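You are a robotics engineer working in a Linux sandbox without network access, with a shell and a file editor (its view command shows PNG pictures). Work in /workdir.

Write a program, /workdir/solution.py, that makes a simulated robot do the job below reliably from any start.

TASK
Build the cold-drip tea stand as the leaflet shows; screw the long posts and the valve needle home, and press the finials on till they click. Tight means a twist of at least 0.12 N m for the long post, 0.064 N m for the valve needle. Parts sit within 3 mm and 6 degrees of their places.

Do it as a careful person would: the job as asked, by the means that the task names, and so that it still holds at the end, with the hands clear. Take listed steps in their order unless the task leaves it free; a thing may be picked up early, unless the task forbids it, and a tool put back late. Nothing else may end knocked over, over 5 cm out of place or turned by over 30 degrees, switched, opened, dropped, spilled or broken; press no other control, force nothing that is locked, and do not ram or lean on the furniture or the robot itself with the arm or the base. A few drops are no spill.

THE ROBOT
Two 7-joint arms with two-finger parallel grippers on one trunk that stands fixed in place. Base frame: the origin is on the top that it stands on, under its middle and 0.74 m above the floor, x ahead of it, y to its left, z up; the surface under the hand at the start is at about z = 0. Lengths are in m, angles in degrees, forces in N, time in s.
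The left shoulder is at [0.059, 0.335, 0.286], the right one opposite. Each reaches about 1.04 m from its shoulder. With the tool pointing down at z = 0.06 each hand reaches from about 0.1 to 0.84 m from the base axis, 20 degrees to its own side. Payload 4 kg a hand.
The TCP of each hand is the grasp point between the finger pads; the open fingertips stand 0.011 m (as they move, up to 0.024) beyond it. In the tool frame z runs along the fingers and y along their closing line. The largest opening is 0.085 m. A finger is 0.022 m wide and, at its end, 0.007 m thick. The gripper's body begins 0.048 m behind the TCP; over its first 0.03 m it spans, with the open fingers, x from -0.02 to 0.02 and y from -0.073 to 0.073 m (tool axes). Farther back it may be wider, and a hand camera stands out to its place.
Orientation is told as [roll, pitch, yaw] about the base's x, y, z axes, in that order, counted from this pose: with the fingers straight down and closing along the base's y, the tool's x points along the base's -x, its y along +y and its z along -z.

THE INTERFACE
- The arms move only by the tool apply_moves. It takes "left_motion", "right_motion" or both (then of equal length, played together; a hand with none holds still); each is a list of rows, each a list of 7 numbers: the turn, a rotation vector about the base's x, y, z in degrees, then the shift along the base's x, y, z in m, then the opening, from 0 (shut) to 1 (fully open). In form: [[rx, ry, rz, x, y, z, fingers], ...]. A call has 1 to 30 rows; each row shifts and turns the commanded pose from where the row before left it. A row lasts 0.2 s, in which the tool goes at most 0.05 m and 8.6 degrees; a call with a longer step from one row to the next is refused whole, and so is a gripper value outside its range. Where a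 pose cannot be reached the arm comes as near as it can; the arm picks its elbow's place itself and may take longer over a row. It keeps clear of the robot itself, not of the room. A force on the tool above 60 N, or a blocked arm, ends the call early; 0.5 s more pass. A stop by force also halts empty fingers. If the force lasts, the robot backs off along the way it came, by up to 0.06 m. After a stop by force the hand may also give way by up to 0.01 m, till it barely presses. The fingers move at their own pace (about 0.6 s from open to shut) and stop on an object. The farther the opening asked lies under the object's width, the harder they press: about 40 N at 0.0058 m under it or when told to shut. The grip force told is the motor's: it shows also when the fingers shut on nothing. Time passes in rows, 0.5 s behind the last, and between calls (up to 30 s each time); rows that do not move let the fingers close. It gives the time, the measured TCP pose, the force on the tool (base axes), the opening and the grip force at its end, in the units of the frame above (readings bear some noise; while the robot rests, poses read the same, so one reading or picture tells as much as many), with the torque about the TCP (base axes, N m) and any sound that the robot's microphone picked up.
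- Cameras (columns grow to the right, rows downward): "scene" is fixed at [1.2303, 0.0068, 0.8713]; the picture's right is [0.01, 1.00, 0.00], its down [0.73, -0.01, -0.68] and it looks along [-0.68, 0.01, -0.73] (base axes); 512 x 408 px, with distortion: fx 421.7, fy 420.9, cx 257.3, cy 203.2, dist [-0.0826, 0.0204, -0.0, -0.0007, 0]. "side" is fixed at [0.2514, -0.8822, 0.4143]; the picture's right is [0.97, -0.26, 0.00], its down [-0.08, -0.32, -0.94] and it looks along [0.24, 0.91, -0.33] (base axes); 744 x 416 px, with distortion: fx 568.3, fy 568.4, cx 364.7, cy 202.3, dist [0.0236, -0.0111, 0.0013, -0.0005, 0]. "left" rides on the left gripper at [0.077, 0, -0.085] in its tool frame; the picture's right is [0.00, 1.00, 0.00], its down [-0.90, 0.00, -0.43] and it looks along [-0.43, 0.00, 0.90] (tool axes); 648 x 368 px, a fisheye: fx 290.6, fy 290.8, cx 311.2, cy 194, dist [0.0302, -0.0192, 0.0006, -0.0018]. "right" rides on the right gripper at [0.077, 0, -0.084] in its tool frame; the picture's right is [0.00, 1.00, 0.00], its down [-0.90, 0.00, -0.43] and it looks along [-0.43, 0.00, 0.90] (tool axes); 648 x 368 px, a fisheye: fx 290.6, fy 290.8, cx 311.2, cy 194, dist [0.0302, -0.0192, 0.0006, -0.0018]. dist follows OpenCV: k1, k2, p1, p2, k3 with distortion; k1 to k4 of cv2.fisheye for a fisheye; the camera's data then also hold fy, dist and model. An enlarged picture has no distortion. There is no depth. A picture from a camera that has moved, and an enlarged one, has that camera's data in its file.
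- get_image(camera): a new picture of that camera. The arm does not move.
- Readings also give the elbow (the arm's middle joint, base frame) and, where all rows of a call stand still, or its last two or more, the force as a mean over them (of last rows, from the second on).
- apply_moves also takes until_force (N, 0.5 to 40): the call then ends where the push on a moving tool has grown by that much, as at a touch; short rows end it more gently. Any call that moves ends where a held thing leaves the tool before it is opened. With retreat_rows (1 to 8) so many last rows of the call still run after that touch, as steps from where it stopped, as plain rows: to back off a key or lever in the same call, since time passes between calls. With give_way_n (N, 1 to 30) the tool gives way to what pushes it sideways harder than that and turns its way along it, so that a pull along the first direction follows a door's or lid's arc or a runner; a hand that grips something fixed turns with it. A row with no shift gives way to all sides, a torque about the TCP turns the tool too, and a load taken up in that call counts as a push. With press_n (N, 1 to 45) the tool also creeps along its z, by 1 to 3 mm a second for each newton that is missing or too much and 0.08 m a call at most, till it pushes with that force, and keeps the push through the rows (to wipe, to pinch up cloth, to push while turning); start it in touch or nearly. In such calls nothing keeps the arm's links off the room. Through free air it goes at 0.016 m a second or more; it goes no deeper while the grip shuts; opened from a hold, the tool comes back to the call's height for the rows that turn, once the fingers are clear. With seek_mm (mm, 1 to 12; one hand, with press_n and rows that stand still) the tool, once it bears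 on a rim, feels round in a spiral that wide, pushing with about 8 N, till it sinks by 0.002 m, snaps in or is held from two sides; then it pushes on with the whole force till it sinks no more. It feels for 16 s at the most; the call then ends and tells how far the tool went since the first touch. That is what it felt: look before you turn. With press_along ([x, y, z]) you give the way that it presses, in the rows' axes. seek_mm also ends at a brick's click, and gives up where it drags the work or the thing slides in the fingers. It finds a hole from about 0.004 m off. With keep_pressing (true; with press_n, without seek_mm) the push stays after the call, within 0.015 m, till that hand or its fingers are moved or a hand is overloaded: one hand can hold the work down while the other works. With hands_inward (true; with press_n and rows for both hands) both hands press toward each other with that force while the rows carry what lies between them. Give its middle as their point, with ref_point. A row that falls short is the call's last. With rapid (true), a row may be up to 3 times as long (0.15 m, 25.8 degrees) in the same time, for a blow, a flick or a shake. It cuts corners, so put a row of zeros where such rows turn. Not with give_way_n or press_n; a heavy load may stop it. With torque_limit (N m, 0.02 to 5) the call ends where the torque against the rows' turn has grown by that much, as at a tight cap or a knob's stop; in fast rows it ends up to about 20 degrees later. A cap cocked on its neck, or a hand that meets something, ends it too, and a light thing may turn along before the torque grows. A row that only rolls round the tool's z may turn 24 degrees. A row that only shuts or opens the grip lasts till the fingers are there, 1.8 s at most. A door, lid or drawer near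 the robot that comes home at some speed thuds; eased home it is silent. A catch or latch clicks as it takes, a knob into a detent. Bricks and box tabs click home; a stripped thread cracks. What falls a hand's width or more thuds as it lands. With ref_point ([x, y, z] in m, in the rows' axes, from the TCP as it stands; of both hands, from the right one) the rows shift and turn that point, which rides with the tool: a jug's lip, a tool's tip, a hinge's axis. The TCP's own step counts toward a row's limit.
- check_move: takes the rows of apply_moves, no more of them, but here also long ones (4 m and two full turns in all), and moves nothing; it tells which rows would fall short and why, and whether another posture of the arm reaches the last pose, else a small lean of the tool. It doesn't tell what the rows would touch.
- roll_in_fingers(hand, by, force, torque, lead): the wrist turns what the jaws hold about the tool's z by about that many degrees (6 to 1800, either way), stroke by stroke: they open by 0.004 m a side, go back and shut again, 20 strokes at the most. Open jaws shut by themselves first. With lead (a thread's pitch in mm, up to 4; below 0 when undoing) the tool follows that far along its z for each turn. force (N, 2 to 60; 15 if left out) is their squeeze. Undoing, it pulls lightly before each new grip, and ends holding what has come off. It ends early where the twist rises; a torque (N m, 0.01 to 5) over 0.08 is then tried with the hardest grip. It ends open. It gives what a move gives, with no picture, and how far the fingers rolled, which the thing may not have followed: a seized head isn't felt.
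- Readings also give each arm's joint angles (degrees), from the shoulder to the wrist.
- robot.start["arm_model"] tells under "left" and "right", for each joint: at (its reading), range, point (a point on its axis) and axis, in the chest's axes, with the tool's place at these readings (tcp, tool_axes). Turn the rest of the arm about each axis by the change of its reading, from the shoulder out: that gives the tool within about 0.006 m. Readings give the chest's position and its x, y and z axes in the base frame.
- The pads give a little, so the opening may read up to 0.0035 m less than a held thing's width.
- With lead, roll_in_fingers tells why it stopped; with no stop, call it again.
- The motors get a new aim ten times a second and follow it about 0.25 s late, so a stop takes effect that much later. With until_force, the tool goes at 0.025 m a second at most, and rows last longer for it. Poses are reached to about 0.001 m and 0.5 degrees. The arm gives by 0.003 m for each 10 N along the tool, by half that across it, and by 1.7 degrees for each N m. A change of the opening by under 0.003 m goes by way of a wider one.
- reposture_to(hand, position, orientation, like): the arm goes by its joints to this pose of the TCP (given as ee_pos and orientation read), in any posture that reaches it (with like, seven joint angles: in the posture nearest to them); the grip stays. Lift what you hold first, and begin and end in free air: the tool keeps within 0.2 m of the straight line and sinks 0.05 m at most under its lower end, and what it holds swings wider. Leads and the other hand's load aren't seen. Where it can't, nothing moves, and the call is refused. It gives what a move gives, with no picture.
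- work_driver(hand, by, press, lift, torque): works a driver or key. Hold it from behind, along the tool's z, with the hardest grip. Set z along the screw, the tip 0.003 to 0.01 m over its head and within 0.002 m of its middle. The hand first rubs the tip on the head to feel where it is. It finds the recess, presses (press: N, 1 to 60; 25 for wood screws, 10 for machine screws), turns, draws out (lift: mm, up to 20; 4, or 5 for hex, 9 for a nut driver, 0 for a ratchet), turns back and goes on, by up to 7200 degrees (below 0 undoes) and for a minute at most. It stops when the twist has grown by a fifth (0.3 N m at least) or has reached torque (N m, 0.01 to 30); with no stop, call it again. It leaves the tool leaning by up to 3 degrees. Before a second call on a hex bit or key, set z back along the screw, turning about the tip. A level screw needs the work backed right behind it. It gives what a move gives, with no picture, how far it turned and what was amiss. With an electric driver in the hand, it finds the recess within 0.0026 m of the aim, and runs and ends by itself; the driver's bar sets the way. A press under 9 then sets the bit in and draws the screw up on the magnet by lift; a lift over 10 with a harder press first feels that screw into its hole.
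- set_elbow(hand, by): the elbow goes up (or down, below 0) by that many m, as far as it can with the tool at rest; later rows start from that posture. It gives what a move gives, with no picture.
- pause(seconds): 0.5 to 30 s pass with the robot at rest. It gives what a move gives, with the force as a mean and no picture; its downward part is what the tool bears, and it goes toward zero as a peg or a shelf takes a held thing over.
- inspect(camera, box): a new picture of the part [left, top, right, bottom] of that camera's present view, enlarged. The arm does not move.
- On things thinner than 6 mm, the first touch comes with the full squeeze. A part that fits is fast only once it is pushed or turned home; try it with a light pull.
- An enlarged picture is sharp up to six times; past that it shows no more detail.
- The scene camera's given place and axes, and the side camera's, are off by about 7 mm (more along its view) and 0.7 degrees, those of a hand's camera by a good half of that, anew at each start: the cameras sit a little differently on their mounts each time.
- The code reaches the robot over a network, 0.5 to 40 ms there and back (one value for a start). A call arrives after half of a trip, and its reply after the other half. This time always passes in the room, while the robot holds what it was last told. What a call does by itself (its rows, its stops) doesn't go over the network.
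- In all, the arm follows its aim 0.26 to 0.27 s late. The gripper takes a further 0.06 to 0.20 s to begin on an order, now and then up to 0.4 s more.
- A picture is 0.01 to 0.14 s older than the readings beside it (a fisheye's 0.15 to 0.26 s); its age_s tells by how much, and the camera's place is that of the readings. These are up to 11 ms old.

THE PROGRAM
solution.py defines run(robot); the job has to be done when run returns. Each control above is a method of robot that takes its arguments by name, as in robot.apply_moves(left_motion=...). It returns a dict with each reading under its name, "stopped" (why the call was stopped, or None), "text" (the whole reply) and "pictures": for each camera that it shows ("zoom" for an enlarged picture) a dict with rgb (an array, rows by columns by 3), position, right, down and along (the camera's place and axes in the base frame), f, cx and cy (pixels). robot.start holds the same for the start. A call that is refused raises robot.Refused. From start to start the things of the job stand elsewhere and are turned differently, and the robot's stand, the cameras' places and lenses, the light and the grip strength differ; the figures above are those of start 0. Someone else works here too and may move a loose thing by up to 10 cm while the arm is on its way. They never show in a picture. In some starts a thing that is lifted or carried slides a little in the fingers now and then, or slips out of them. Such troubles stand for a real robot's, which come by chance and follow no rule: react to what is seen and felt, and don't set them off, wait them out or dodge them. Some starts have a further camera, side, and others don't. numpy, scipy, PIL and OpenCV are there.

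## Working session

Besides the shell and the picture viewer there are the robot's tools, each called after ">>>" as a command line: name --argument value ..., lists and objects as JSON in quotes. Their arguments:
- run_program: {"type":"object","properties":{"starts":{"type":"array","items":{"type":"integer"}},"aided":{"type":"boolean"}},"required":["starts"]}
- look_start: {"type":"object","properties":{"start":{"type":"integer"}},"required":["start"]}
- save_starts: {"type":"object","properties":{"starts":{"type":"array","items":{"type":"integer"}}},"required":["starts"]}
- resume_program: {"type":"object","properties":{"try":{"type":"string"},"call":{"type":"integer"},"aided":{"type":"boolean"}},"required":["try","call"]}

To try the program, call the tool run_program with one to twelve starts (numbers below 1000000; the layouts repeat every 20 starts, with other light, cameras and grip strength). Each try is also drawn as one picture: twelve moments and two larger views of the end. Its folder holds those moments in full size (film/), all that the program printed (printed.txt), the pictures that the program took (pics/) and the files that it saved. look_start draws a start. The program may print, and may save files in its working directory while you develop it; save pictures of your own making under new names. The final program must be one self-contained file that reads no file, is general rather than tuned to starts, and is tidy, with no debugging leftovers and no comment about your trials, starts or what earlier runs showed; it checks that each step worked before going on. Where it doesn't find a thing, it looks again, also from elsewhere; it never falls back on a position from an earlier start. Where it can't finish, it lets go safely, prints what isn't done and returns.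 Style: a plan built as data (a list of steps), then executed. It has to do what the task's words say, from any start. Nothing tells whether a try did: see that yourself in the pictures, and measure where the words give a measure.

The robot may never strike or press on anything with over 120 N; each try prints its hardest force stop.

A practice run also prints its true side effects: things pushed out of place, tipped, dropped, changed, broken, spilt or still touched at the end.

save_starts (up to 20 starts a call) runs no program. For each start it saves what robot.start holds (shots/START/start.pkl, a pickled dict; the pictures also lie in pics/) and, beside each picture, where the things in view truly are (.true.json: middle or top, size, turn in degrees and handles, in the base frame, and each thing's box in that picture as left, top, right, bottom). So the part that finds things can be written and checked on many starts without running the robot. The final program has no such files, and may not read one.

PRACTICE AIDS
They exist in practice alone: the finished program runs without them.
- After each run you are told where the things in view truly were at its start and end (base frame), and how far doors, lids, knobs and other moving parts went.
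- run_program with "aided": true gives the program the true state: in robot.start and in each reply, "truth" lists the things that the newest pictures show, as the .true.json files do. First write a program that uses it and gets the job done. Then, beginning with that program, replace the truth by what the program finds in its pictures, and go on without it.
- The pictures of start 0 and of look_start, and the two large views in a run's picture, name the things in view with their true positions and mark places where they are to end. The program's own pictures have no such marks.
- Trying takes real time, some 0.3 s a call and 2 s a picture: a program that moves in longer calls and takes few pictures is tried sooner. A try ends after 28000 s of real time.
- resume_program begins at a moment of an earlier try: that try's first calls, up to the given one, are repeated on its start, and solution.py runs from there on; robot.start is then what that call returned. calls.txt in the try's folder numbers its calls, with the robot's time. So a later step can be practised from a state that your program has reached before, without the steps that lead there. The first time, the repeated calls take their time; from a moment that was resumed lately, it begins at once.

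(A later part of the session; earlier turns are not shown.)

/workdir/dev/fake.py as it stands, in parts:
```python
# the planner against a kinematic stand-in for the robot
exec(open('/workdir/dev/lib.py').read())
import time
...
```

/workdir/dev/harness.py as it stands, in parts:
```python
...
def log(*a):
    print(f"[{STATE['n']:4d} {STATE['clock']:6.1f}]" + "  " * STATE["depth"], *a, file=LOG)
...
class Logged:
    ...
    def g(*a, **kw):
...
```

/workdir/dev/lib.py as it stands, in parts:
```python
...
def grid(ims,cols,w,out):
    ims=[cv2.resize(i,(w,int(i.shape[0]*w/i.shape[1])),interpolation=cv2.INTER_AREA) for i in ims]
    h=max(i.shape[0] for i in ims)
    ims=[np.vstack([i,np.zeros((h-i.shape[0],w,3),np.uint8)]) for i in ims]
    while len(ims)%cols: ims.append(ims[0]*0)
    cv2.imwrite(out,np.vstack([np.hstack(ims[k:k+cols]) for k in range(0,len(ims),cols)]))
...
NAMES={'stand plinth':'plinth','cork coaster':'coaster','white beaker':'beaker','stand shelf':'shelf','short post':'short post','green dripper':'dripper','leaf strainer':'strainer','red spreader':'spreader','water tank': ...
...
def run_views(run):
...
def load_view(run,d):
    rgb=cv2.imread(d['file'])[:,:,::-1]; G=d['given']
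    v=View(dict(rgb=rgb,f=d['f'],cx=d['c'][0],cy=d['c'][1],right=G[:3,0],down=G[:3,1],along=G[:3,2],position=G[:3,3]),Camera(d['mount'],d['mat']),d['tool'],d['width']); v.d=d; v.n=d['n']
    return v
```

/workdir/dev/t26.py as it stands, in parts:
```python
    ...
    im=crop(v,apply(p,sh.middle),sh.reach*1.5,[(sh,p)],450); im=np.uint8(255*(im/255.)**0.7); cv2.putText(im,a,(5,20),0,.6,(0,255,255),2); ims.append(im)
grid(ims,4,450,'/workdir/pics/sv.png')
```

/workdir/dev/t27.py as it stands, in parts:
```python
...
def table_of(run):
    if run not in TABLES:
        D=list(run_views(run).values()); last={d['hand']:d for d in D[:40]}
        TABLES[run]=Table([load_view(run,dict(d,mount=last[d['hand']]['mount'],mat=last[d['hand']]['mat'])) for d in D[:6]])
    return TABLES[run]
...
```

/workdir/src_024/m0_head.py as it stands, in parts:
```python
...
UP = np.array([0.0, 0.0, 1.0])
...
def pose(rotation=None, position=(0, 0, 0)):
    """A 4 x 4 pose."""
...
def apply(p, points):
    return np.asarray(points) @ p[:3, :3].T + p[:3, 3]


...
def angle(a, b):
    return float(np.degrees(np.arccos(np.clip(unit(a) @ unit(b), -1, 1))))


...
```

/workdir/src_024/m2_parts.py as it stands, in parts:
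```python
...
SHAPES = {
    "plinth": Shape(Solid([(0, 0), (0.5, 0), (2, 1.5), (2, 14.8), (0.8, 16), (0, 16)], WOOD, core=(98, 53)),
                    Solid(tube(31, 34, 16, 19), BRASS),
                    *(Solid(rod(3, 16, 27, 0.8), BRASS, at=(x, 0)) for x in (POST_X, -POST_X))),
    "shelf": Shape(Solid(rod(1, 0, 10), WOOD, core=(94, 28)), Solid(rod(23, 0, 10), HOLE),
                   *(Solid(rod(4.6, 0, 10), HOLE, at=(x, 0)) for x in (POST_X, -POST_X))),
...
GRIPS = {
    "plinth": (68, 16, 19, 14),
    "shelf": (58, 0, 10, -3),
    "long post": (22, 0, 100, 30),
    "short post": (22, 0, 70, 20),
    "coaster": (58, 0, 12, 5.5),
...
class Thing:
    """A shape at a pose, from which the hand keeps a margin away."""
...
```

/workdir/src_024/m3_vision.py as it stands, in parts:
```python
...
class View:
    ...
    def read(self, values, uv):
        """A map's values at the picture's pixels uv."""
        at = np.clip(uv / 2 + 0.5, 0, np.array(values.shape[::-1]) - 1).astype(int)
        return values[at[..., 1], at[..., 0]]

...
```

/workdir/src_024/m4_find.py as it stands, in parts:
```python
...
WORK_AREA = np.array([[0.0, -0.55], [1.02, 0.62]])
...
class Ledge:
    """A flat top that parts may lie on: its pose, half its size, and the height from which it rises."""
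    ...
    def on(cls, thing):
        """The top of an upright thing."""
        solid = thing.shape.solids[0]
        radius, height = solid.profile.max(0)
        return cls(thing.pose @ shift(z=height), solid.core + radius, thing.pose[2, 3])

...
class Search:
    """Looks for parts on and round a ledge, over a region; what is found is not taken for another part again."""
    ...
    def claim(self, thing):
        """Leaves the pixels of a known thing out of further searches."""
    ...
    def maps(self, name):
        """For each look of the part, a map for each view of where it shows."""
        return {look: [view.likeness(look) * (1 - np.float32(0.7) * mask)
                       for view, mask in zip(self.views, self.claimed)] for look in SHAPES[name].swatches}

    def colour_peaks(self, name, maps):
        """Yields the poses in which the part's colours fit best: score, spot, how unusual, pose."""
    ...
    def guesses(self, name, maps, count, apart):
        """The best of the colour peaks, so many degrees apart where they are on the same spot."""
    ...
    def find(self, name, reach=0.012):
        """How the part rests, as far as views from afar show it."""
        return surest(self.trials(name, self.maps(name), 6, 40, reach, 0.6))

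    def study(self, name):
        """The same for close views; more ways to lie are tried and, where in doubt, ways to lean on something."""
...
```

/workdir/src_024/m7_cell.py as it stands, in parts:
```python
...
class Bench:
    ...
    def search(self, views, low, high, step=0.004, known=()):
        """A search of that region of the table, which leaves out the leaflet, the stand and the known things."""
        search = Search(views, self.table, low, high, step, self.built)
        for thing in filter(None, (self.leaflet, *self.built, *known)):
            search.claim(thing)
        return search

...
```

```bash
cd /workdir && cat > dev/sm.py <<'E'
# sm.py run:n,n,n run:n,n ... : raw views from several runs
exec(open('/workdir/dev/lib.py').read())
ims=[]
for a in sys.argv[1:]:
    run,ns=a.split(':'); run=run if '_' in run else '024_start'+run; V=run_views(run)
    for n in ns.split(','):
        n=max(k for k in V if k<=int(n)); im=cv2.imread(V[n]['file']); cv2.putText(im,f'{run[-3:]}:{n}',(5,30),0,1,(0,255,255),2); ims.append(im)
c=int(os.environ.get('C',4)); grid(ims,c,min(648,1800//c),'/workdir/pics/sv.png')
E
for r in 243 250 252 254 256 271; do echo $r; grep -n "study.*stand(" runs/024_start$r/log.txt | head -3 | cut -c1-120;  done; python3 dev/sm.py 241:388,391,394 243:330,327 250:309,312,363 252:288,285 254:160,157 256:622,619 271:442,439
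```

```text
243
478:[ 317  589.0]     > study shelf(403.0,27.2,124.7 z=(0.008,-0.005,1.000) h37.1)s1.00 stand(404.4,26.6,10.0 z=(0.000,0
577:[ 410  751.5]     > study shelf(404.0,26.3,126.1 z=(-0.003,0.011,1.000) h35.9)s1.00 stand(403.9,26.2,10.0 z=(0.000,0
678:[ 505  912.6]     > study shelf(403.5,26.9,125.0 z=(0.011,-0.034,0.999) h36.4)s1.00 stand(404.6,26.4,10.0 z=(0.000,0
250
513:[ 350  634.0]     > study beaker(486.2,50.3,37.4 z=(-0.021,0.019,1.000) h45.0)s1.00 stand(484.5,52.7,10.0 z=(-0.000,
613:[ 444  764.9]     > study beaker(486.1,49.9,38.1 z=(-0.018,0.021,1.000) h45.4)s1.00 stand(484.7,52.5,10.0 z=(-0.000,
712:[ 537  904.5]     > study beaker(486.8,50.9,37.4 z=(-0.048,0.009,0.999) h45.2)s1.00 stand(484.6,52.9,10.0 z=(-0.000,
252
409:[ 276  507.6]     > study beaker(455.2,31.5,38.4 z=(0.042,0.013,0.999) h90.0)s1.00 stand(455.0,31.0,10.0 z=(0.000,0.
497:[ 359  617.0]     > study beaker(456.9,32.6,37.4 z=(0.035,0.020,0.999) h90.0)s1.00 stand(455.1,31.4,10.0 z=(0.000,0.
586:[ 443  733.1]     > study beaker(454.5,30.8,38.1 z=(0.033,0.033,0.999) h90.1)s1.00 stand(454.1,31.5,10.0 z=(0.000,0.
254
189:[ 147  209.0]     > study long post(537.0,76.9,30.0 z=(-0.006,0.013,1.000) h36.9)s1.00 stand(477.3,32.6,10.0 z=(-0.0
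279:[ 231  332.0]     > study long post(537.2,76.2,30.3 z=(-0.014,0.006,1.000) h37.2)s1.00 stand(477.1,31.4,10.0 z=(-0.0
367:[ 313  450.9]     > study long post(537.2,77.2,30.0 z=(-0.006,0.003,1.000) h36.9)s1.00 stand(477.0,32.4,10.0 z=(-0.0
256
482:[ 317  551.9]     > study beaker(497.1,59.3,40.8 z=(-0.210,-0.010,0.978) h44.6)s1.00 stand(491.3,59.3,10.0 z=(-0.000
569:[ 400  673.4]     > study beaker(490.6,61.6,37.8 z=(0.009,-0.037,0.999) h44.0)s1.00 stand(491.4,59.2,10.0 z=(-0.000,
883:[ 609 1003.1]     > study strainer(489.7,59.8,123.7 z=(0.016,-0.023,1.000) h44.1)s1.00 stand(491.3,60.1,10.0 z=(-0.0
271
656:[ 429  787.3]     > study dripper(485.8,52.6,111.9 z=(-0.028,0.027,0.999) h44.7)s1.00 stand(485.1,54.5,10.0 z=(0.000
787:[ 553  980.1]     > study dripper(484.9,53.0,111.3 z=(-0.009,-0.006,1.000) h44.7)s1.00 stand(484.9,54.2,10.0 z=(0.00
915:[ 674 1163.7]     > study dripper(486.5,52.6,112.7 z=(-0.031,0.021,0.999) h44.7)s1.00 stand(485.2,54.0,10.0 z=(0.000
```

View /workdir/pics/sv.png

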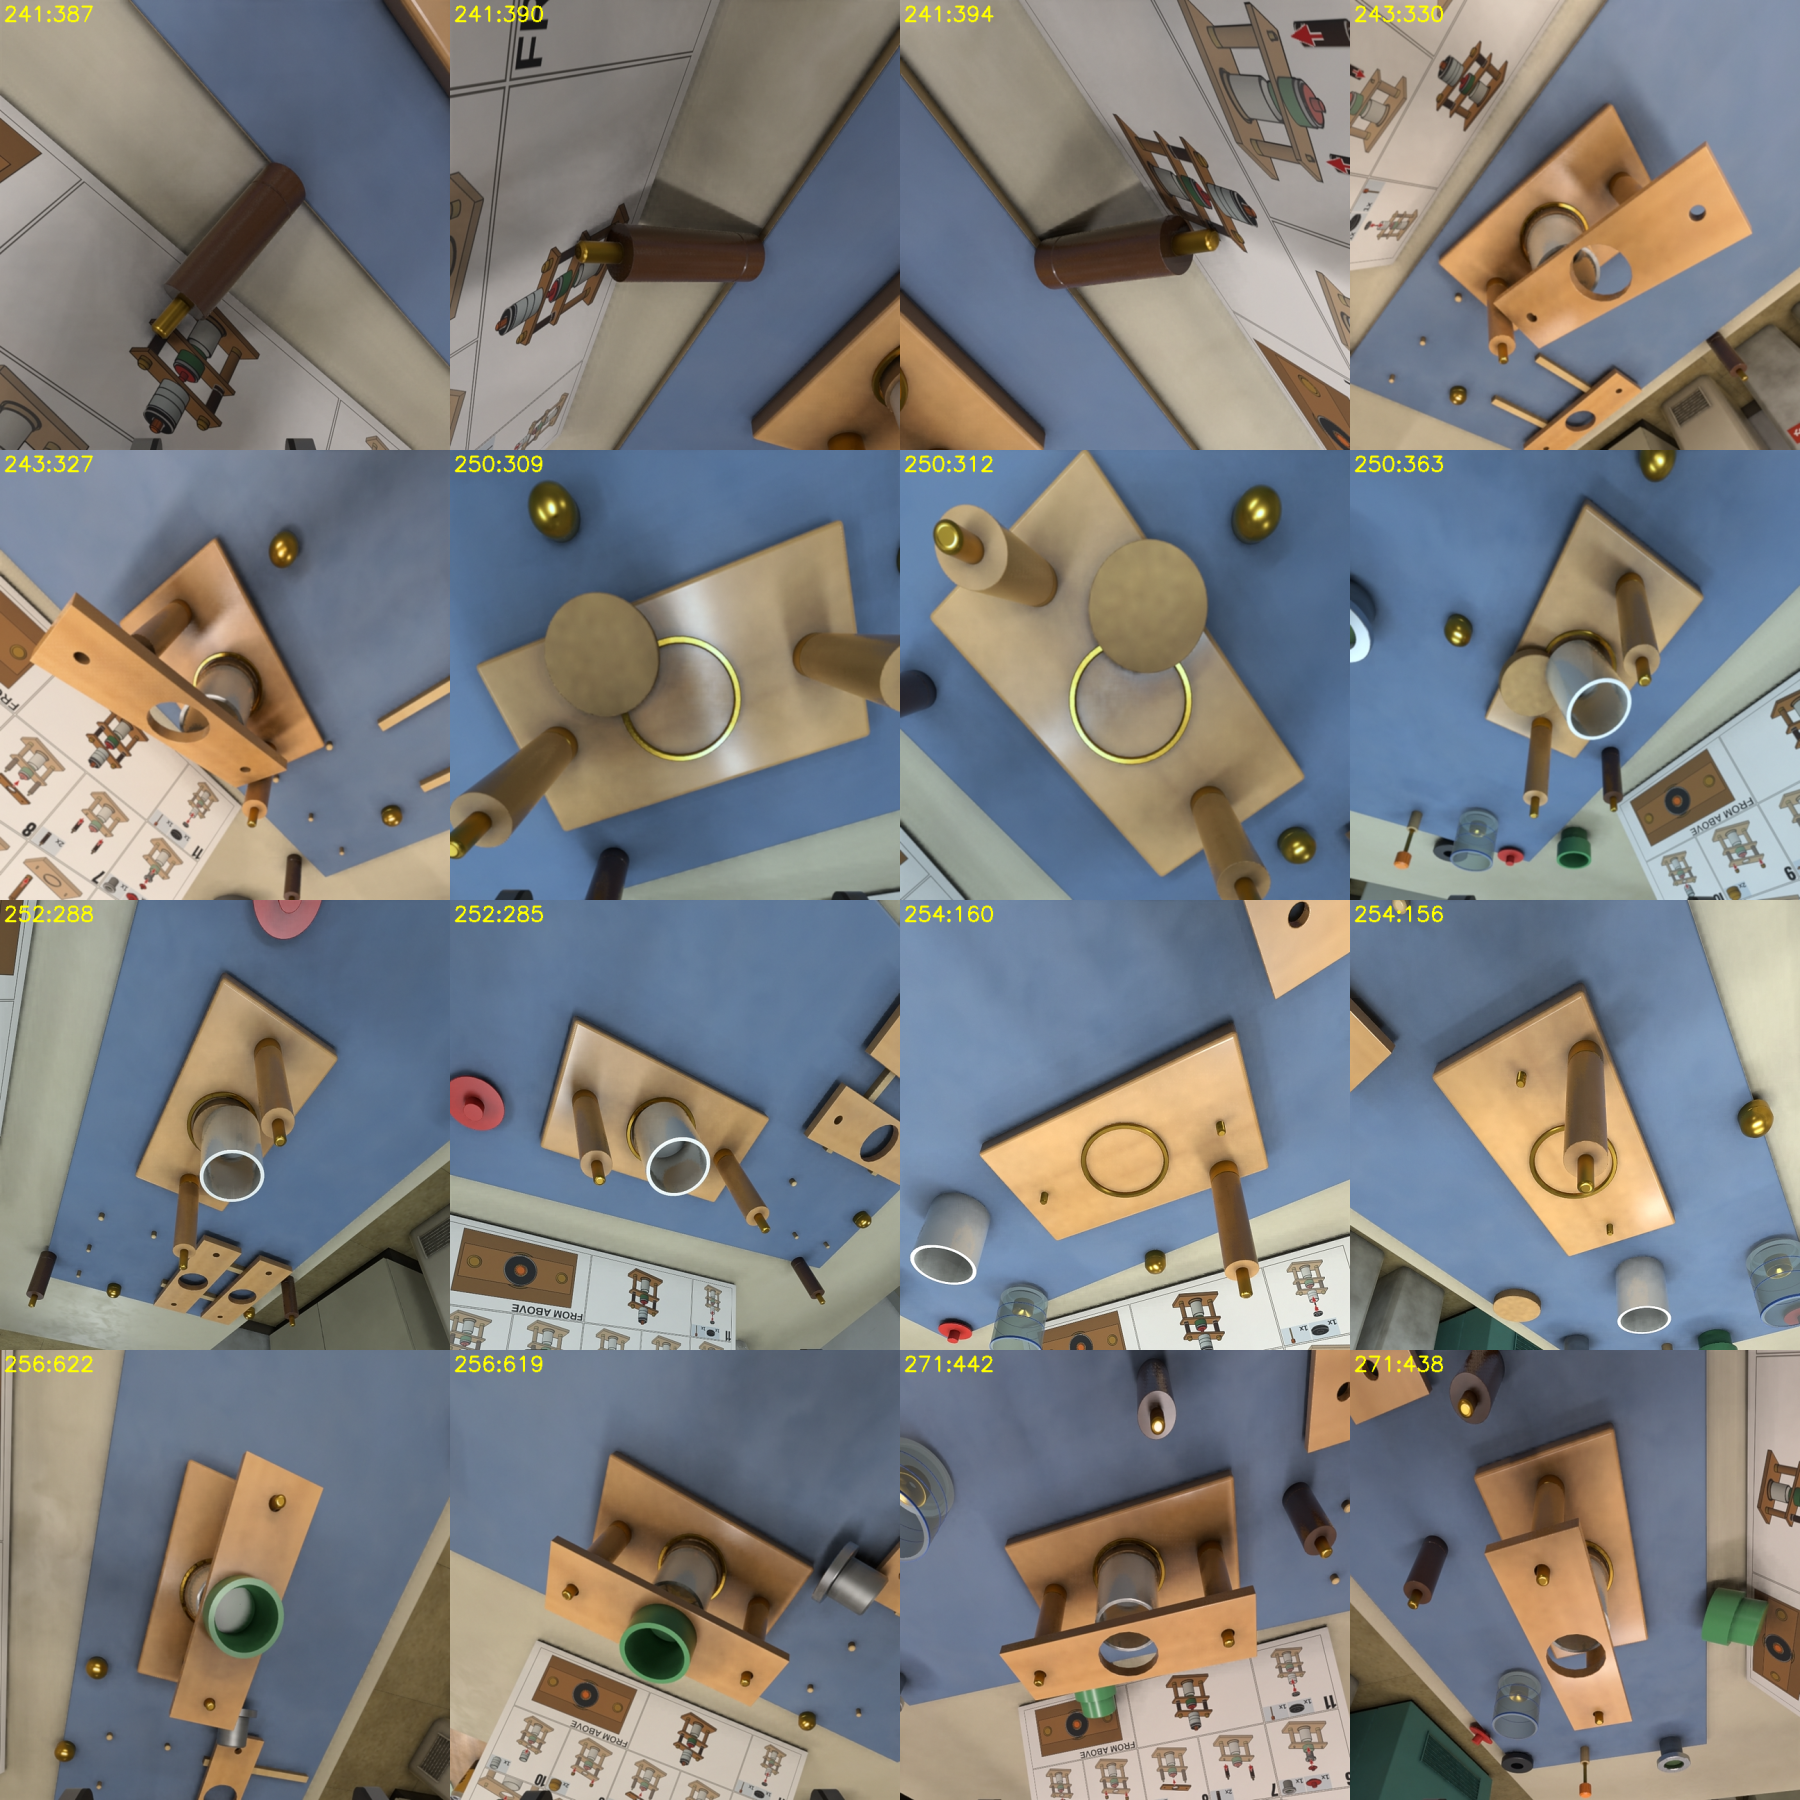

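```bash
cd /workdir && cat dev/studies.py && cat > dev/t51.py <<'E'
# on-stand / hard studies from logs: run:n (n = call number at which the study ended) 
exec(open('/workdir/dev/t27.py').read().split("S=studies")[0])
import re
def case(run,n_start):
    lines=open(f'runs/{run}/log.txt').read().split('\n')
    k=next(i for i,l in enumerate(lines) if '> study' in l and int(l[1:5])==n_start)
    name=re.search(r'> study ([a-z ]+)\(',lines[k]).group(1)
    j=next(i for i in range(k,len(lines)) if '< study' in lines[i]); n_end=int(lines[j][1:5])
    V=run_views(run); vs=[load_view(run,V[n]) for n in V if n_start<n<=n_end]; d=vs[-1].d
    things=[Thing(n,p) for n,p in d['things'] if n in GRIPS]; built=things[len(things)-d['built']:] if d['built'] else []
    T=[t for v in vs for t in (v.d['truth']['things'] if isinstance(v.d['truth'],dict) else v.d['truth']) if NAMES.get(t['name'])==name]
    spot=np.array([float(x) for x in re.search(r'\(([-0-9.,]+) ',lines[k]).group(1).split(',')])/1000
    return name,vs,things,built,T,'stand(' in lines[k],spot
if __name__=='__main__' and sys.argv[0].endswith('t51.py'):
  ims=[]
  for a in sys.argv[1:]:
    run,n=a.split(':'); run=run if '_' in run else '024_start'+run
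    name,vs,things,built,T,onstand,spot=case(run,int(n))
    mid=built[0].pose[:2,3]; region=(mid-.17,mid+.17,.002)
    s=Search(vs,table_of(run),*region,built)
    for x in things:
        if x.name!=name or x in built: s.claim(x)
    out=[]
    for lab,s in [('table',s)]+[(t.name,Search(vs,Ledge.on(t),*region,built)) for t in built if t.shape.radius>.025]:
        t0=time.time(); maps=s.maps(name)
        G=s.guesses(name,maps,12,40)
        print(a,name,lab,'guesses',[(tuple((g[0]*1000).round()),round(angle(g[2][:3,2],UP))) for g in G][:8])
        r=s.study(name); out.append(r)
        print('    ',f's{r.score:.2f}',r.score and (apply(r.place,SHAPES[name].middle).round(4),round(angle(r.place[:3,2],UP))),f'{time.time()-t0:.1f}s',flush=True)
    print('   truth',{(tuple(t['centre']),t['tilt']) for t in T})
E
python3 dev/t51.py 252:276 254:147 2>&1 | sed 's/np.float64//g' | cut -c1-260
```

```text
# labelled studies from runs: list of dict(run,name,views(n),truth)
import re
def studies(pattern='017_start*',name=None):
    out=[]
    for path in sorted(glob.glob(f'/workdir/runs/{pattern}/log.txt')):
        run=path.split('/')[-2]; cur=None
        for l in open(path):
            m=re.match(r'\[ *(\d+) +[\d.]+\] +(.*)',l)
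            if not m: continue
            n,t=int(m[1]),m[2]
            if t.startswith('> study'):
                mm=re.match(r'> study ([a-z ]+)\((.*?),(.*?),(.*?) z=\((.*?)\)',t); cur=dict(run=run,name=mm[1],views=[],at=np.array([float(x) for x in mm.groups()[1:4]])*MM)
            elif cur is not None and t.startswith('look'):
                cur['views'].append(n); cur['spot']=np.array([float(x) for x in re.search(r'\[(.*?)\]',t)[1].split()])*MM
            elif cur is not None and t.startswith('found'):
                if cur['views'] and (not name or cur['name']==name): out.append(cur)
                cur=None
    return out
_RV={}
def study_views(s):
    if s['run'] not in _RV: _RV[s['run']]=run_views(s['run'])
    vs=[load_view(s['run'],_RV[s['run']][n]) for n in s['views']]
    T=[t for v in vs for t in (v.d['truth']['things'] if isinstance(v.d['truth'],dict) else v.d['truth']) if NAMES.get(t['name'])==s['name']]
    T=[t for t in T if np.linalg.norm(np.array(t['centre'])-s['spot'])<0.05]
    s['truth']=min(T,key=lambda t:np.linalg.norm(np.array(t['centre'])-s['spot'])) if T else None
    return vs
def crop(v,point,half,items=(),size=300):
    uv=v.project(point); r=half*v.focal/np.linalg.norm(v.eye-point); k=size/(2*r)
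    im=cv2.warpAffine(v.image[:,:,::-1],np.float32([[k,0,size/2-k*uv[0]],[0,k,size/2-k*uv[1]]]),(size,size),flags=cv2.INTER_CUBIC)
    for shape,place in items:
        for p in edges_in_view(v,shape,place).pixel: cv2.circle(im,tuple(np.round(((p-uv)*k+size/2)*16).astype(int)),12,(255,0,255),-1,cv2.LINE_AA,4)
    return im
252:276 beaker table guesses []
     s0.00 0.0 0.4s
252:276 beaker plinth guesses [(((457.0), (51.0)), 0)]
     s0.00 0.0 0.3s
252:276 beaker coaster guesses [(((459.0), (51.0)), 0)]
     s0.26 (array([0.4622, 0.0364, 0.0699]), 0) 2.3s
   truth {((0.462, 0.036, 0.07), 0)}
254:147 long post table guesses [(((371.0), (193.0)), 0), (((373.0), (185.0)), 30), (((399.0), (25.0)), 0), (((325.0), (137.0)), 90), (((375.0), (185.0)), 30), (((463.0), (-27.0)), 90), (((623.0), (-121.0)), 30), (((379.0), (183.0)), 30)]
     s0.19 (array([0.3669, 0.1975, 0.0597]), 22) 2.1s
254:147 long post plinth guesses [(((465.0), (7.0)), 90), (((503.0), (37.0)), 90), (((433.0), (-7.0)), 90), (((433.0), (13.0)), 90), (((523.0), (59.0)), 90), (((463.0), (13.0)), 90), (((439.0), (-1.0)), 90), (((485.0), (55.0)), 90)]
     s0.16 (array([0.4217, 0.0102, 0.0857]), 22) 3.1s
   truth {((0.399, 0.024, 0.086), 0), ((0.202, -0.131, 0.07), 0)}
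```

```bash
cd /workdir && cat src/m1*.py; grep -h "left the tool" runs/0{17,18,19,20,21,22,23,24}_*/log.txt | grep -v "g0 " | sed -e 's/  */ /g' -e 's/(left hand).*//; s/(right hand).*//' | awk '{print}' | cut -c1-170 | grep -v "w[1-9][0-9]" | head -60
```

```text
# ---------------------------------------------------------------- shapes

class Solid:
    """A profile of (radius, height) in mm, swept round an axis or, with core, round a rectangle.

    look names the colours that it shows; a solid with no look is a hole in the solids before it.
    """

    CELL = 0.25 * MM
    BORDER = 4 * MM

    def __init__(self, profile, look, at=(0, 0), core=(0, 0)):
        self.profile = np.array(profile, float) * MM
        self.at = np.array([*at, 0.0]) * MM
        self.core = np.array(core, float) * MM
        self.look, self.hole, self.glass = look, not look, "glass" in look
        self.origin = np.array([0.0, self.profile[:, 1].min() - self.BORDER])
        extent = self.profile.max(0) + self.BORDER - self.origin
        mask = np.zeros(np.ceil(extent[::-1] / self.CELL).astype(int), np.uint8)
        cv2.fillPoly(mask, [np.round((self.profile - self.origin) / self.CELL).astype(np.int32)], 1)
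        self.field = self.CELL * (cv2.distanceTransform(1 - mask, cv2.DIST_L2, 5)
                                  - cv2.distanceTransform(mask, cv2.DIST_L2, 5))

    def gap(self, points):
        """The signed distance of points from the surface."""
        p = points - self.at
        r = np.hypot(np.maximum(np.abs(p[..., 0]) - self.core[0], 0),
                     np.maximum(np.abs(p[..., 1]) - self.core[1], 0)) / self.CELL
        z = (p[..., 2] - self.origin[1]) / self.CELL
        col = np.minimum(r, self.field.shape[1] - 1)
        row = np.clip(z, 0, self.field.shape[0] - 1)
        near = self.field[(row + 0.5).astype(int), (col + 0.5).astype(int)]
        return near + self.CELL * np.hypot(r - col, z - row)

    def outline(self, radius):
        """Points on the swept-round line, their outward directions and their spacing."""
        if not self.core.any():
            count = int(np.clip(radius / MM * 3, 12, 64))
            a = np.arange(count) * 2 * np.pi / count
            return np.zeros((count, 3)), np.stack([np.cos(a), np.sin(a), 0 * a], 1), radius * a[1]
        centres, outs = [], []
        for axis, side in itertools.product((0, 1), (-1, 1)):
            span = self.core[1 - axis] - 2 * MM
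            for along in np.linspace(-span, span, int(span / MM / 2.5) + 2):
                centres.append(np.insert([along, 0.0], axis, side * self.core[axis]))
                outs.append(np.eye(3)[axis] * side)
        return np.array(centres), np.array(outs), 5 * MM

    def edges(self):
        """Rows of point, the stretch of edge that it stands for, and the normals of the faces that meet there."""
        ends = np.roll(self.profile, -1, 0)
        normals = unit(ends - self.profile)[:, ::-1] * [1, -1]
        rows = []

        def lift(out, v):
            return out * v[0] + UP * v[1]

        for k, (corner, end) in enumerate(zip(self.profile, ends)):
            before, after = normals[k - 1], normals[k]
            if self.hole:
                if not corner[0]:
                    continue
                before, after = (np.array([0, 1.0 if corner[1] > MM else -1.0]), np.array([-1.0, 0]))
            if corner[0] > 0:
                centre, out, spacing = self.outline(corner[0])
                rows.append([centre + lift(out, corner), np.cross(UP, out) * spacing,
                             lift(out, before), lift(out, after)])
            if self.hole or self.core.any() or min(corner[0], end[0]) == 0 or after[0] < 0.2:
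                continue
            a = np.arange(48) * np.pi / 24
            out, left, right = (np.stack([np.cos(a + d), np.sin(a + d), 0 * a], 1)
                                for d in (0, -np.pi / 48, np.pi / 48))
            count = int(np.ceil(np.linalg.norm(end - corner) / (2.5 * MM)))
            for s in (np.arange(count) + 0.5) / count:
                rows.append([lift(out, corner + s * (end - corner)), lift(out, (end - corner) / count),
                             lift(left, after), lift(right, after)])
        rows = np.concatenate([np.stack(row, 1) for row in rows])
        rows[:, 0] += self.at
        return rows


class Shape:
    """A part made of solids; its origin is the middle of its foot and its z points up."""

    def __init__(self, *solids):
        self.solids = solids
        self.take_edges([solid.edges() for solid in solids])

    def take_edges(self, rows):
        self.edges = np.concatenate(rows)
        self.point, self.tangent, self.normal_a, self.normal_b = self.edges.swapaxes(0, 1)
        self.crease = np.sum(self.normal_a * self.normal_b, 1) < 0.5
        self.height = self.point[:, 2].max()
        self.radius = np.hypot(*self.point[:, :2].T).max()
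        self.middle = UP * self.height / 2
        self.reach = np.linalg.norm(self.point - self.middle, axis=1).max()

    @cached_property
    def hull(self):
        """A few points over the part's outside."""
        return thinned(self.point, 6 * MM)

    @cached_property
    def swatches(self):
        """Points spread inside the part, by the look that they have."""
        draw = np.random.default_rng(0)
        found = {}
        for solid in self.solids:
            if not solid.hole:
                half = solid.core + solid.profile[:, 0].max()
                low, high = np.r_[-half, solid.profile[:, 1].min()], np.r_[half, solid.profile[:, 1].max()]
                points = solid.at + draw.uniform(low, high, (4000, 3))
                inside = points[np.maximum(solid.gap(points), self.gap(points)) < -1.2 * MM]
                count = 6 if found else 36
                found.setdefault(solid.look, []).extend(spread_out(inside, count))
        return {look: np.array(points) for look, points in found.items()}

    def gap(self, points, opaque=False):
        """The signed distance of points (in the part's frame) from the part."""
        out = np.full(points.shape[:-1], np.inf)
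        for solid in self.solids:
            if solid.hole:
                out = np.maximum(out, -solid.gap(points))
            elif not (opaque and solid.glass):
                out = np.minimum(out, solid.gap(points))
        return out

    def blocks(self, points, eye):
        """Which of the points (in the part's frame) the part hides from the eye."""
        ray = unit(eye - points)
        to_middle = self.middle - points
        along = np.sum(ray * to_middle, 1)
        half = np.sqrt(np.maximum(self.reach ** 2 - np.sum(to_middle ** 2, 1) + along ** 2, 0))
        depth = np.maximum(along - half, 0.8 * MM)
        hidden = np.zeros(len(points), bool)
        live = np.flatnonzero(depth < along + half)
        for _ in range(40):
            if not len(live):
                break
            gap = self.gap(points[live] + ray[live] * depth[live, None], opaque=True)
            hidden[live] = gap < -0.6 * MM
            depth[live] += np.maximum(gap, MM)
            live = live[~hidden[live] & (depth[live] < (along + half)[live])]
        return hidden

    def visible_edges(self, eye):
        """The indices of the edge points that show from the eye (in the part's frame)."""
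        ray = eye - self.point
        front_a = np.sum(ray * self.normal_a, 1) > 0
        front_b = np.sum(ray * self.normal_b, 1) > 0
        index = np.flatnonzero((front_a != front_b) | (front_a & self.crease))
        return index[~self.blocks(self.point[index], eye)]


class Assembly(Shape):
    """Shapes that are joined at fixed poses."""

    def __init__(self, members):
        self.members = [(shape, inverse(place)) for shape, place in members]
        self.take_edges([shape.edges @ place[:3, :3].T + np.outer([1, 0, 0, 0], place[:3, 3])
                         for shape, place in members])

    def gap(self, points, opaque=False):
        return np.min([shape.gap(apply(back, points), opaque) for shape, back in self.members], 0)


def thinned(points, spacing):
    """One of the points for each cube of that size."""
    return points[np.unique(np.round(points / spacing), axis=0, return_index=True)[1]]


def spread_out(points, count):
    """So many of the points, chosen far from one another."""
    chosen, gaps = [], np.linalg.norm(points - points[0], axis=1)
    for _ in range(count):
        chosen.append(points[gaps.argmax()])
        gaps = np.minimum(gaps, np.linalg.norm(points - chosen[-1], axis=1))
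    return np.array(chosen)


def rod(radius, low, high, bevel=0.0):
    """The profile of a cylinder whose upper rim may be bevelled."""
    rim = [(radius, high - bevel), (radius - bevel, high)] if bevel else [(radius, high)]
    return [(0, low), (radius, low), *rim, (0, high)]


def tube(inner, outer, low, high):
    return [(inner, low), (outer, low), (outer, high), (inner, high)]


[ 114 218.9] apply L n30 d[0. 0. 0.] {'press_n': np.float64(10.0), 'torque_limit': 0.17} -> [464.6 65.2 118.5] [ 0.3 -0.1 -84.4] w0.1 g22 F[-0.2 -0.5 -0.6] Tz0.00 STOP st
[ 286 551.3] apply L n8 d[ 0. 0. 65.] -> [ 516.7 -105.5 132.5] [ -0.4 -0.3 -130.6] w0.2 g32 F[0.5 0.4 0.3] Tz0.02 STOP stopped in row 8 
[ 225 500.8] apply L n12 d[-112.7 45.6 -28.1] -> [484.1 52.3 178.5] [ 0.2 -0.1 -104.7] w0.0 g27 F[0. 0.5 0.3] Tz-0.01 STOP stopped in row 9 
[ 256 502.7] apply L n15 d[-188.3 50.6 100.3] -> [556.1 -74.4 210.4] [ -0.1 0.1 -139.7] w0.0 g13 F[0.1 0.5 0. ] Tz-0.01 STOP stopped in row 8 
[ 429 784.3] apply L n18 d[370.1 256.9 172.4] -> [170.8 -51.7 241.6] [ 0.1 0.4 131.6] w0.0 g17 F[-1.6 1.2 0.1] Tz0.00 STOP stopped in row 7 
[ 566 1015.7] apply L n19 d[-337.3 -7. 175.4] -> [714.5 5.7 289.4] [ 0.3 20.1 154.1] w0.0 g16 F[-0.6 -1.1 0.3] Tz0.04 STOP stopped in row 8 
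[ 378 678.9] apply R n9 d[ 0. 0. 65.] -> [ 442.6 -246.8 104.1] [ -0.2 0.1 -134.4] w0.1 g23 F[ 0.8 -0.3 -1.2] Tz0.00 STOP stopped in row 9 
[ 519 886.4] apply L n8 d[ 0. 0. 65.] -> [621.3 181.2 141.5] [ 0.4 0.1 106.6] w0.0 g24 F[-0.5 -0.5 0.3] Tz-0.01 STOP stopped in row 8 
[ 204 437.9] apply L n14 d[-203.8 32. -27.6] -> [686. 21. 179.4] [-0.2 -0.1 55.8] w0.0 g23 F[0.5 0.6 0.6] Tz-0.01 STOP stopped in row 4 
[ 215 443.6] apply R n8 d[ 0. 0. 65.] -> [741.8 -36.2 126.3] [ -15.5 10.4 -168.8] w0.0 g31 F[-0.3 1. -0.4] Tz-0.01 STOP stopped in row 8 
[ 281 559.4] apply L n1 d[ 2.4 -8.7 9.3] -> [654. 153. 79.5] [ 0.1 -0.1 -167.7] w0.2 g17 F[-0.1 0.4 0.3] Tz0.00 STOP stopped in row 1 
[ 233 480.5] apply R n14 d[-103.1 190.2 -19.1] -> [531.4 -71.7 206.4] [ -0.2 -0.4 177.2] w0.0 g20 F[0. 0.8 0.8] Tz-0.02 STOP stopped in row 7 
[ 491 908.6] apply L n26 d[ 43.5 -17.3 12.7] -> [352.9 -10. 128.1] [ -4.9 -67.7 34.9] w0.2 g21 F[ 0.3 -0.3 -0.3] Tz0.02 STOP stopped in row 26 
[ 56 111.0] apply L n9 d[ 0. 0. 65.] -> [695.3 20.4 55.9] [ -0.5 0.8 162.7] w0.0 g20 F[-0.2 -0.6 -4.2] Tz0.00 STOP stopped in row 9 
[ 184 400.3] apply L n20 d[-446.5 -194.1 -23.8] -> [317.8 -51.6 81.7] [ 0.3 19.6 -165.5] w0.0 g27 F[-0.3 0.4 1. ] Tz-0.01 STOP stopped in row 20 
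[ 311 603.3] apply L n16 d[-193.6 90.1 102.1] -> [549.8 -45.8 213.9] [ 0.4 10.2 -149.9] w0.0 g21 F[ 0.4 -0.5 0. ] Tz0.02 STOP stopped in row 7 
[ 87 145.6] apply L n2 d[0. 0. 0.] -> [710.9 13.3 51.1] [ -0.3 5.2 150.3] w0.5 g3 F[-1.3 -2.3 1.2] Tz0.03 STOP stopped in row 2 
[ 199 411.1] apply L n10 d[-42.5 42.3 65. ] -> [697.5 75.8 103. ] [ 0. 10.3 167.3] w0.0 g17 F[ 0.2 -0.2 0.8] Tz-0.05 STOP stopped in row 10 
[ 475 836.2] apply L n8 d[ 0. 0. 65.] -> [ 171.3 -107.5 88.4] [ 0.4 0. -162. ] w0.2 g15 F[-1.2 -0.6 2.7] Tz0.00 STOP stopped in row 8 
[ 564 1060.8] apply L n26 d[156.1 243.4 -17.8] -> [289.1 -39.6 177.9] [ 18.2 -24.7 51.7] w0.2 g30 F[ 0.8 0. -0.1] Tz0.03 STOP stopped in row 18 
[ 692 1301.9] apply L n8 d[ 0. 0. 65.] -> [768.9 229.1 170.9] [ -2. 10.5 167.5] w0.0 g32 F[0.2 0.1 0.5] Tz0.02 STOP stopped in row 8 
[ 293 552.1] apply L n8 d[ 0. 0. 65.] -> [ 370.9 -179.4 101.3] [ 0.2 -0.1 -134.8] w0.1 g24 F[ 0.1 -0.1 -0.4] Tz-0.02 STOP stopped in row 8 
[ 745 1298.7] apply L n17 d[-288.2 -35.9 224.9] -> [629.5 361.8 277.2] [ -0.9 19.7 139.8] w0.0 g24 F[ 0.7 -0.6 1.6] Tz-0.01 STOP stopped in row 9 
[ 193 379.6] apply L n11 d[ 0. 0. 65.] -> [550.5 307.8 45.7] [ 0. 1.3 -133.3] w0.2 g19 F[ 0. -0.2 -0.4] Tz0.00 STOP stopped in row 3 
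[ 763 1281.9] apply L n9 d[ 0. 0. 75.5] -> [516.7 120.8 330.9] [ -0.2 -70. -106.3] w0.0 g19 F[-0.2 -0.2 0.6] Tz-0.01 STOP stopped in row 4 
[ 763 1281.9] < check_fit TROUBLE the left arm did not get through (stopped in row 4 
[ 763 1281.9] SAY needle: the left arm did not get through (stopped in row 4 
[ 764 1282.6] apply L n7 d[ 0. 0. 52.1] -> [516.6 120.9 330.9] [ -0.3 -70. -106.2] w0.0 g19 F[ 0.4 -0.2 0.2] Tz0.00 STOP stopped in row 2 
[ 764 1282.6] < check_fit TROUBLE the left arm did not get through (stopped in row 2 
[ 764 1282.6] SAY needle: the left arm did not get through (stopped in row 2 
[ 77 110.4] apply L n16 d[-27.6 190.8 188.4] -> [248.7 -79.7 165.6] [ 0.1 0.3 97.6] w0.0 g23 F[0.7 0.2 1. ] Tz-0.01 STOP stopped in row 1 
[ 77 110.4] < take_stock TROUBLE the left arm did not get through (stopped in row 1 
[ 77 110.4] SAY long post: the left arm did not get through (stopped in row 1 
[ 565 981.1] apply R n8 d[ 0. 0. 65.] -> [ 340.3 -170.7 107. ] [ -0.2 -29.8 -76.9] w0.0 g27 F[ 0.4 -0.7 -0.3] Tz-0.04 STOP stopped in row 8 
[ 241 462.0] apply L n11 d[-301.1 139.7 152.8] -> [438. 50.5 218.4] [ 0.1 0. -152.4] w0.0 g32 F[ 0. -0.3 1.7] Tz0.01 STOP stopped in row 3 
[ 241 462.0] < take_stock TROUBLE the left arm did not get through (stopped in row 3 
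[ 241 462.0] SAY dripper: the left arm did not get through (stopped in row 3 
[ 190 407.0] apply L n22 d[-395.6 -76.1 -25.3] -> [470.9 219.2 176.9] [ 0.3 5.5 108.9] w0.0 g22 F[ 0.6 -1. 0.2] Tz0.00 STOP stopped in row 14 
[ 233 466.6] apply L n16 d[ -79.4 -183.8 -28.8] -> [498.8 53.2 81.1] [ -0.1 -0.3 -106.5] w0.0 g22 F[-0.5 0.6 -0.9] Tz-0.01 STOP stopped in row 16 
```

```bash
cd /workdir && cat > dev/t52.py <<'E'
# far search for a lost part: run:n (call number at which take_stock began):name
exec(open('/workdir/dev/t27.py').read().split("S=studies")[0])
def far_case(run,n0,name,count=6):
    V=run_views(run); lines=open(f'runs/{run}/log.txt').read().split('\n')
    ns=[int(l[1:5]) for l in lines if ' r1000 ' in l and int(l[1:5])>n0][:count]
    vs=[load_view(run,V[n]) for n in ns]; d=vs[-1].d
    things=[Thing(n,p) for n,p in d['things']]
    leaflet=[t for t in things if t.name=='leaflet']; things=[t for t in things if t.name in GRIPS]
    built=things[len(things)-d['built']:] if d['built'] else []
    T=[t for v in vs for t in (v.d['truth']['things'] if isinstance(v.d['truth'],dict) else v.d['truth']) if NAMES.get(t['name'])==name]
    return vs,leaflet,things,built,T
if sys.argv[0].endswith('t52.py'):
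  for a in sys.argv[1:]:
    run,n,name=a.split(':'); run=run if '_' in run else '024_start'+run
    for count in (6,18):
        vs,leaflet,things,built,T=far_case(run,int(n),name,count)
        s=Search(vs,table_of(run),*WORK_AREA,.004,built)
        for x in leaflet+things: s.claim(x)
        maps=s.maps(name); peaks=sorted(s.colour_peaks(name,maps),key=lambda p:-p[0]); out=[]
        for sc,spot,u,pl in peaks:
            if all(np.linalg.norm(spot-o[1])>.04 for o in out): out.append((sc,spot))
        r=s.find(name)
        print(a,count,[(round(float(sc),2),tuple((sp*1000).round().astype(int).tolist())) for sc,sp in out[:4]],f's{r.score:.2f}',r.score and apply(r.place,SHAPES[name].middle).round(3),{(tuple(t['centre']),t['tilt']) for t in T})
E
for r in 024_start271 024_start256 024_start243 024_start254 024_start252 024_start250 024_start267 023_start254 023_start257 023_start253 023_start241 023_start240 023_start243; do echo $r $(grep -h "DROPPED\|slipped out" runs/$r/log.txt | grep -v TROUBLE | sed 's/  */ /g' | cut -c1-60 | tr '\n' ';'); done
```

```text
024_start271 [ 141 281.1] DROPPED long post 0.91 (402.8,-30.7,144.2 z=(-0;[ 321 620.2] DROPPED dripper 0.57 (485.9,91.5,204.8 z=(0.001;
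024_start256 [ 140 270.2] DROPPED long post 0.4 (344.9,-53.1,241.5 z=(0.0;[ 247 461.3] DROPPED beaker 0.96 (484.3,44.7,110.7 z=(-0.003;[ 509 852.8] DROPPED strainer 0.96 (490.0,19.6,237.3 z=(-0.0;
024_start243 [ 226 448.7] DROPPED shelf 0.73 (431.4,50.0,238.8 z=(-0.006,;
024_start254 [ 76 113.9] DROPPED long post 0.44 (437.5,49.1,243.7 z=(-0.0;
024_start252 [ 205 417.0] DROPPED beaker 0.67 (445.1,47.7,205.1 z=(0.001,;
024_start250 [ 191 408.5] SAY coaster: it slipped out of the fingers;[ 234 468.1] SAY coaster: it slipped out of the fingers;
024_start267 [ 159 314.2] DROPPED long post 0.49 (416.0,-55.5,242.7 z=(0.;[ 441 789.5] DROPPED short post 0.62 (586.6,50.8,298.3 z=(-0;[ 538 946.5] DROPPED shelf 0.3 (406.4,-214.6,299.7 z=(-0.001;[ 636 1091.1] DROPPED finial 0.25 (296.7,-216.1,240.4 z=(-0.;[ 715 1207.0] DROPPED needle 0.91 (531.2,60.1,394.7 z=(0.173;
023_start254 [ 244 474.8] DROPPED dripper 0.69 (445.8,139.9,203.0 z=(0.00;
023_start257 [ 130 254.1] DROPPED long post 0.83 (403.1,-29.2,174.6 z=(0.;[ 322 583.4] DROPPED spreader 0.94 (440.5,40.4,229.3 z=(0.15;[ 384 673.4] DROPPED short post 0.47 (422.2,115.9,208.3 z=(-;[ 560 942.9] DROPPED needle 0.64 (468.0,239.4,328.1 z=(0.175;
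023_start253 [ 75 109.2] SAY long post: it slipped out of the fingers;[ 470 835.6] DROPPED finial 0.47 (349.3,-151.0,221.2 z=(0.00;[ 565 981.1] SAY finial: it slipped out of the fingers;[ 649 1119.9] DROPPED needle 0.93 (445.4,65.8,395.3 z=(0.173;
023_start241 [ 330 618.2] DROPPED strainer 0.79 (447.4,44.3,242.9 z=(0.00;
023_start240 [ 269 529.5] DROPPED strainer 0.36 (581.0,346.8,211.8 z=(0.2;
023_start243 [ 77 121.9] DROPPED long post 0.73 (457.4,112.3,240.3 z=(-0.;[ 186 335.2] DROPPED long post 0.88 (309.2,-40.3,147.6 z=(-0;[ 525 916.7] DROPPED spreader 0.87 (379.1,-7.2,237.9 z=(0.00;
```

```bash
cd /workdir && (python3 dev/t52.py 271:321:dripper 256:509:strainer 243:226:shelf "254:76:long post" 252:205:beaker 250:234:coaster > /tmp/a.txt 2>&1 & python3 dev/t52.py 267:715:needle 023_start254:244:dripper 023_start257:560:needle 023_start253:649:needle 023_start241:330:strainer 023_start240:269:strainer 023_start243:525:spreader > /tmp/b.txt 2>&1; wait); cat /tmp/a.txt /tmp/b.txt | cut -c1-260
```

```text
271:321:dripper 6 [(0.48, (456, 210))] s0.20 [0.45  0.206 0.032] {((0.446, 0.217, 0.036), 121)}
271:321:dripper 18 [(0.63, (456, 210))] s0.27 [0.451 0.213 0.034] {((0.446, 0.217, 0.036), 121)}
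256:509:strainer 6 [(0.5, (452, -70)), (0.33, (28, -54))] s0.21 [ 0.444 -0.076  0.032] {((0.443, -0.078, 0.042), 112)}
256:509:strainer 18 [(0.53, (452, -70)), (0.32, (28, -54))] s0.29 [ 0.444 -0.077  0.032] {((0.443, -0.078, 0.042), 112)}
243:226:shelf 6 [(0.21, (428, -254)), (0.19, (396, 50)), (0.19, (416, 10)), (0.17, (424, -214))] s0.17 [ 0.434 -0.243  0.015] {((0.433, -0.243, 0.025), 0), ((0.422, 0.044, 0.131), 26)}
243:226:shelf 18 [(0.22, (432, -246)), (0.2, (392, 46)), (0.2, (416, 6)), (0.18, (408, -202))] s0.19 [ 0.435 -0.244  0.015] {((0.433, -0.243, 0.025), 0), ((0.422, 0.044, 0.131), 26)}
254:76:long post 6 [(0.24, (344, -226)), (0.24, (476, -190)), (0.24, (536, 58)), (0.23, (436, -174))] s0.10 [ 0.351 -0.23   0.07 ] {((0.399, 0.024, 0.086), 0), ((0.202, -0.131, 0.07), 0)}
254:76:long post 18 [(0.25, (400, 34)), (0.25, (448, -182)), (0.24, (344, -226)), (0.24, (480, 14))] s0.10 [ 0.347 -0.236  0.07 ] {((0.399, 0.024, 0.086), 0), ((0.202, -0.131, 0.07), 0)}
252:205:beaker 6 [(0.17, (24, -386)), (0.16, (24, -426)), (0.15, (24, 398)), (0.05, (24, 438))] s0.08 [ 0.012 -0.417  0.032] {((0.462, 0.036, 0.07), 0)}
252:205:beaker 18 [(0.15, (24, -390)), (0.11, (24, 386)), (0.06, (4, -354)), (0.02, (532, 458))] s0.03 [ 0.036 -0.378  0.032] {((0.462, 0.036, 0.07), 0)}
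250:234:coaster 6 [(0.25, (524, 38)), (0.24, (464, -198)), (0.24, (456, 62))] s0.00 0.0 {((0.53, 0.049, 0.034), 4)}
250:234:coaster 18 [(0.27, (176, 574)), (0.25, (528, 42)), (0.24, (388, -290))] s0.05 [0.216 0.59  0.006] {((0.53, 0.049, 0.034), 4)}
267:715:needle 6 [(0.29, (452, 186)), (0.28, (396, 162)), (0.27, (396, 210)), (0.06, (436, 118))] s0.24 [0.418 0.186 0.045] set()
267:715:needle 18 [(0.31, (452, 194)), (0.3, (396, 158)), (0.29, (396, 210)), (0.28, (436, 154))] s0.31 [0.418 0.186 0.045] set()
023_start254:244:dripper 6 [(0.54, (468, 238))] s0.42 [0.462 0.237 0.027] {((0.463, 0.236, 0.027), 90)}
023_start254:244:dripper 18 [(0.54, (468, 238))] s0.42 [0.462 0.237 0.027] {((0.463, 0.236, 0.027), 90)}
023_start257:560:needle 6 [(0.26, (368, 178)), (0.25, (424, 210)), (0.21, (372, 230)), (0.21, (408, 170))] s0.34 [0.423 0.216 0.01 ] set()
023_start257:560:needle 18 [(0.26, (368, 178)), (0.25, (424, 210)), (0.21, (372, 230)), (0.21, (408, 170))] s0.34 [0.423 0.216 0.01 ] set()
023_start253:649:needle 6 [(0.08, (412, 70)), (0.07, (420, 6)), (0.06, (380, 14)), (0.06, (372, 54))] s0.00 0.0 set()
023_start253:649:needle 18 [(0.09, (416, 70)), (0.07, (424, 6)), (0.07, (384, 14)), (0.07, (376, 54))] s0.00 0.0 set()
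023_start241:330:strainer 6 [(0.57, (412, 130)), (0.32, (16, -58)), (0.28, (52, -30)), (0.25, (20, 474))] s0.36 [0.418 0.128 0.032] {((0.418, 0.126, 0.039), 162)}
023_start241:330:strainer 18 [(0.33, (28, -54)), (0.28, (56, -22)), (0.22, (56, 22)), (0.22, (24, -382))] s0.14 [ 0.047 -0.017  0.022] {((0.418, 0.126, 0.039), 162)}
023_start240:269:strainer 6 [(0.28, (52, -30)), (0.23, (24, -394)), (0.23, (28, 54)), (0.2, (48, 482))] s0.19 [ 0.05  -0.013  0.022] {((0.456, 0.341, 0.023), 71)}
023_start240:269:strainer 18 [(0.29, (40, -46)), (0.23, (20, -378)), (0.23, (60, -2)), (0.2, (44, 42))] s0.15 [ 0.031 -0.035  0.022] {((0.456, 0.341, 0.023), 71)}
023_start243:525:spreader 6 [(0.02, (144, 126)), (0.01, (336, 310)), (0.01, (412, 314)), (-0.03, (276, 198))] s0.00 0.0 {((0.762, -0.821, -0.727), 137), ((0.762, -0.822, -0.727), 137)}
023_start243:525:spreader 18 [(0.01, (556, -234)), (0.01, (104, 134)), (0.01, (144, 126)), (0.01, (180, 162))] s0.00 0.0 {((0.762, -0.821, -0.727), 137), ((0.762, -0.822, -0.727), 137)}
```

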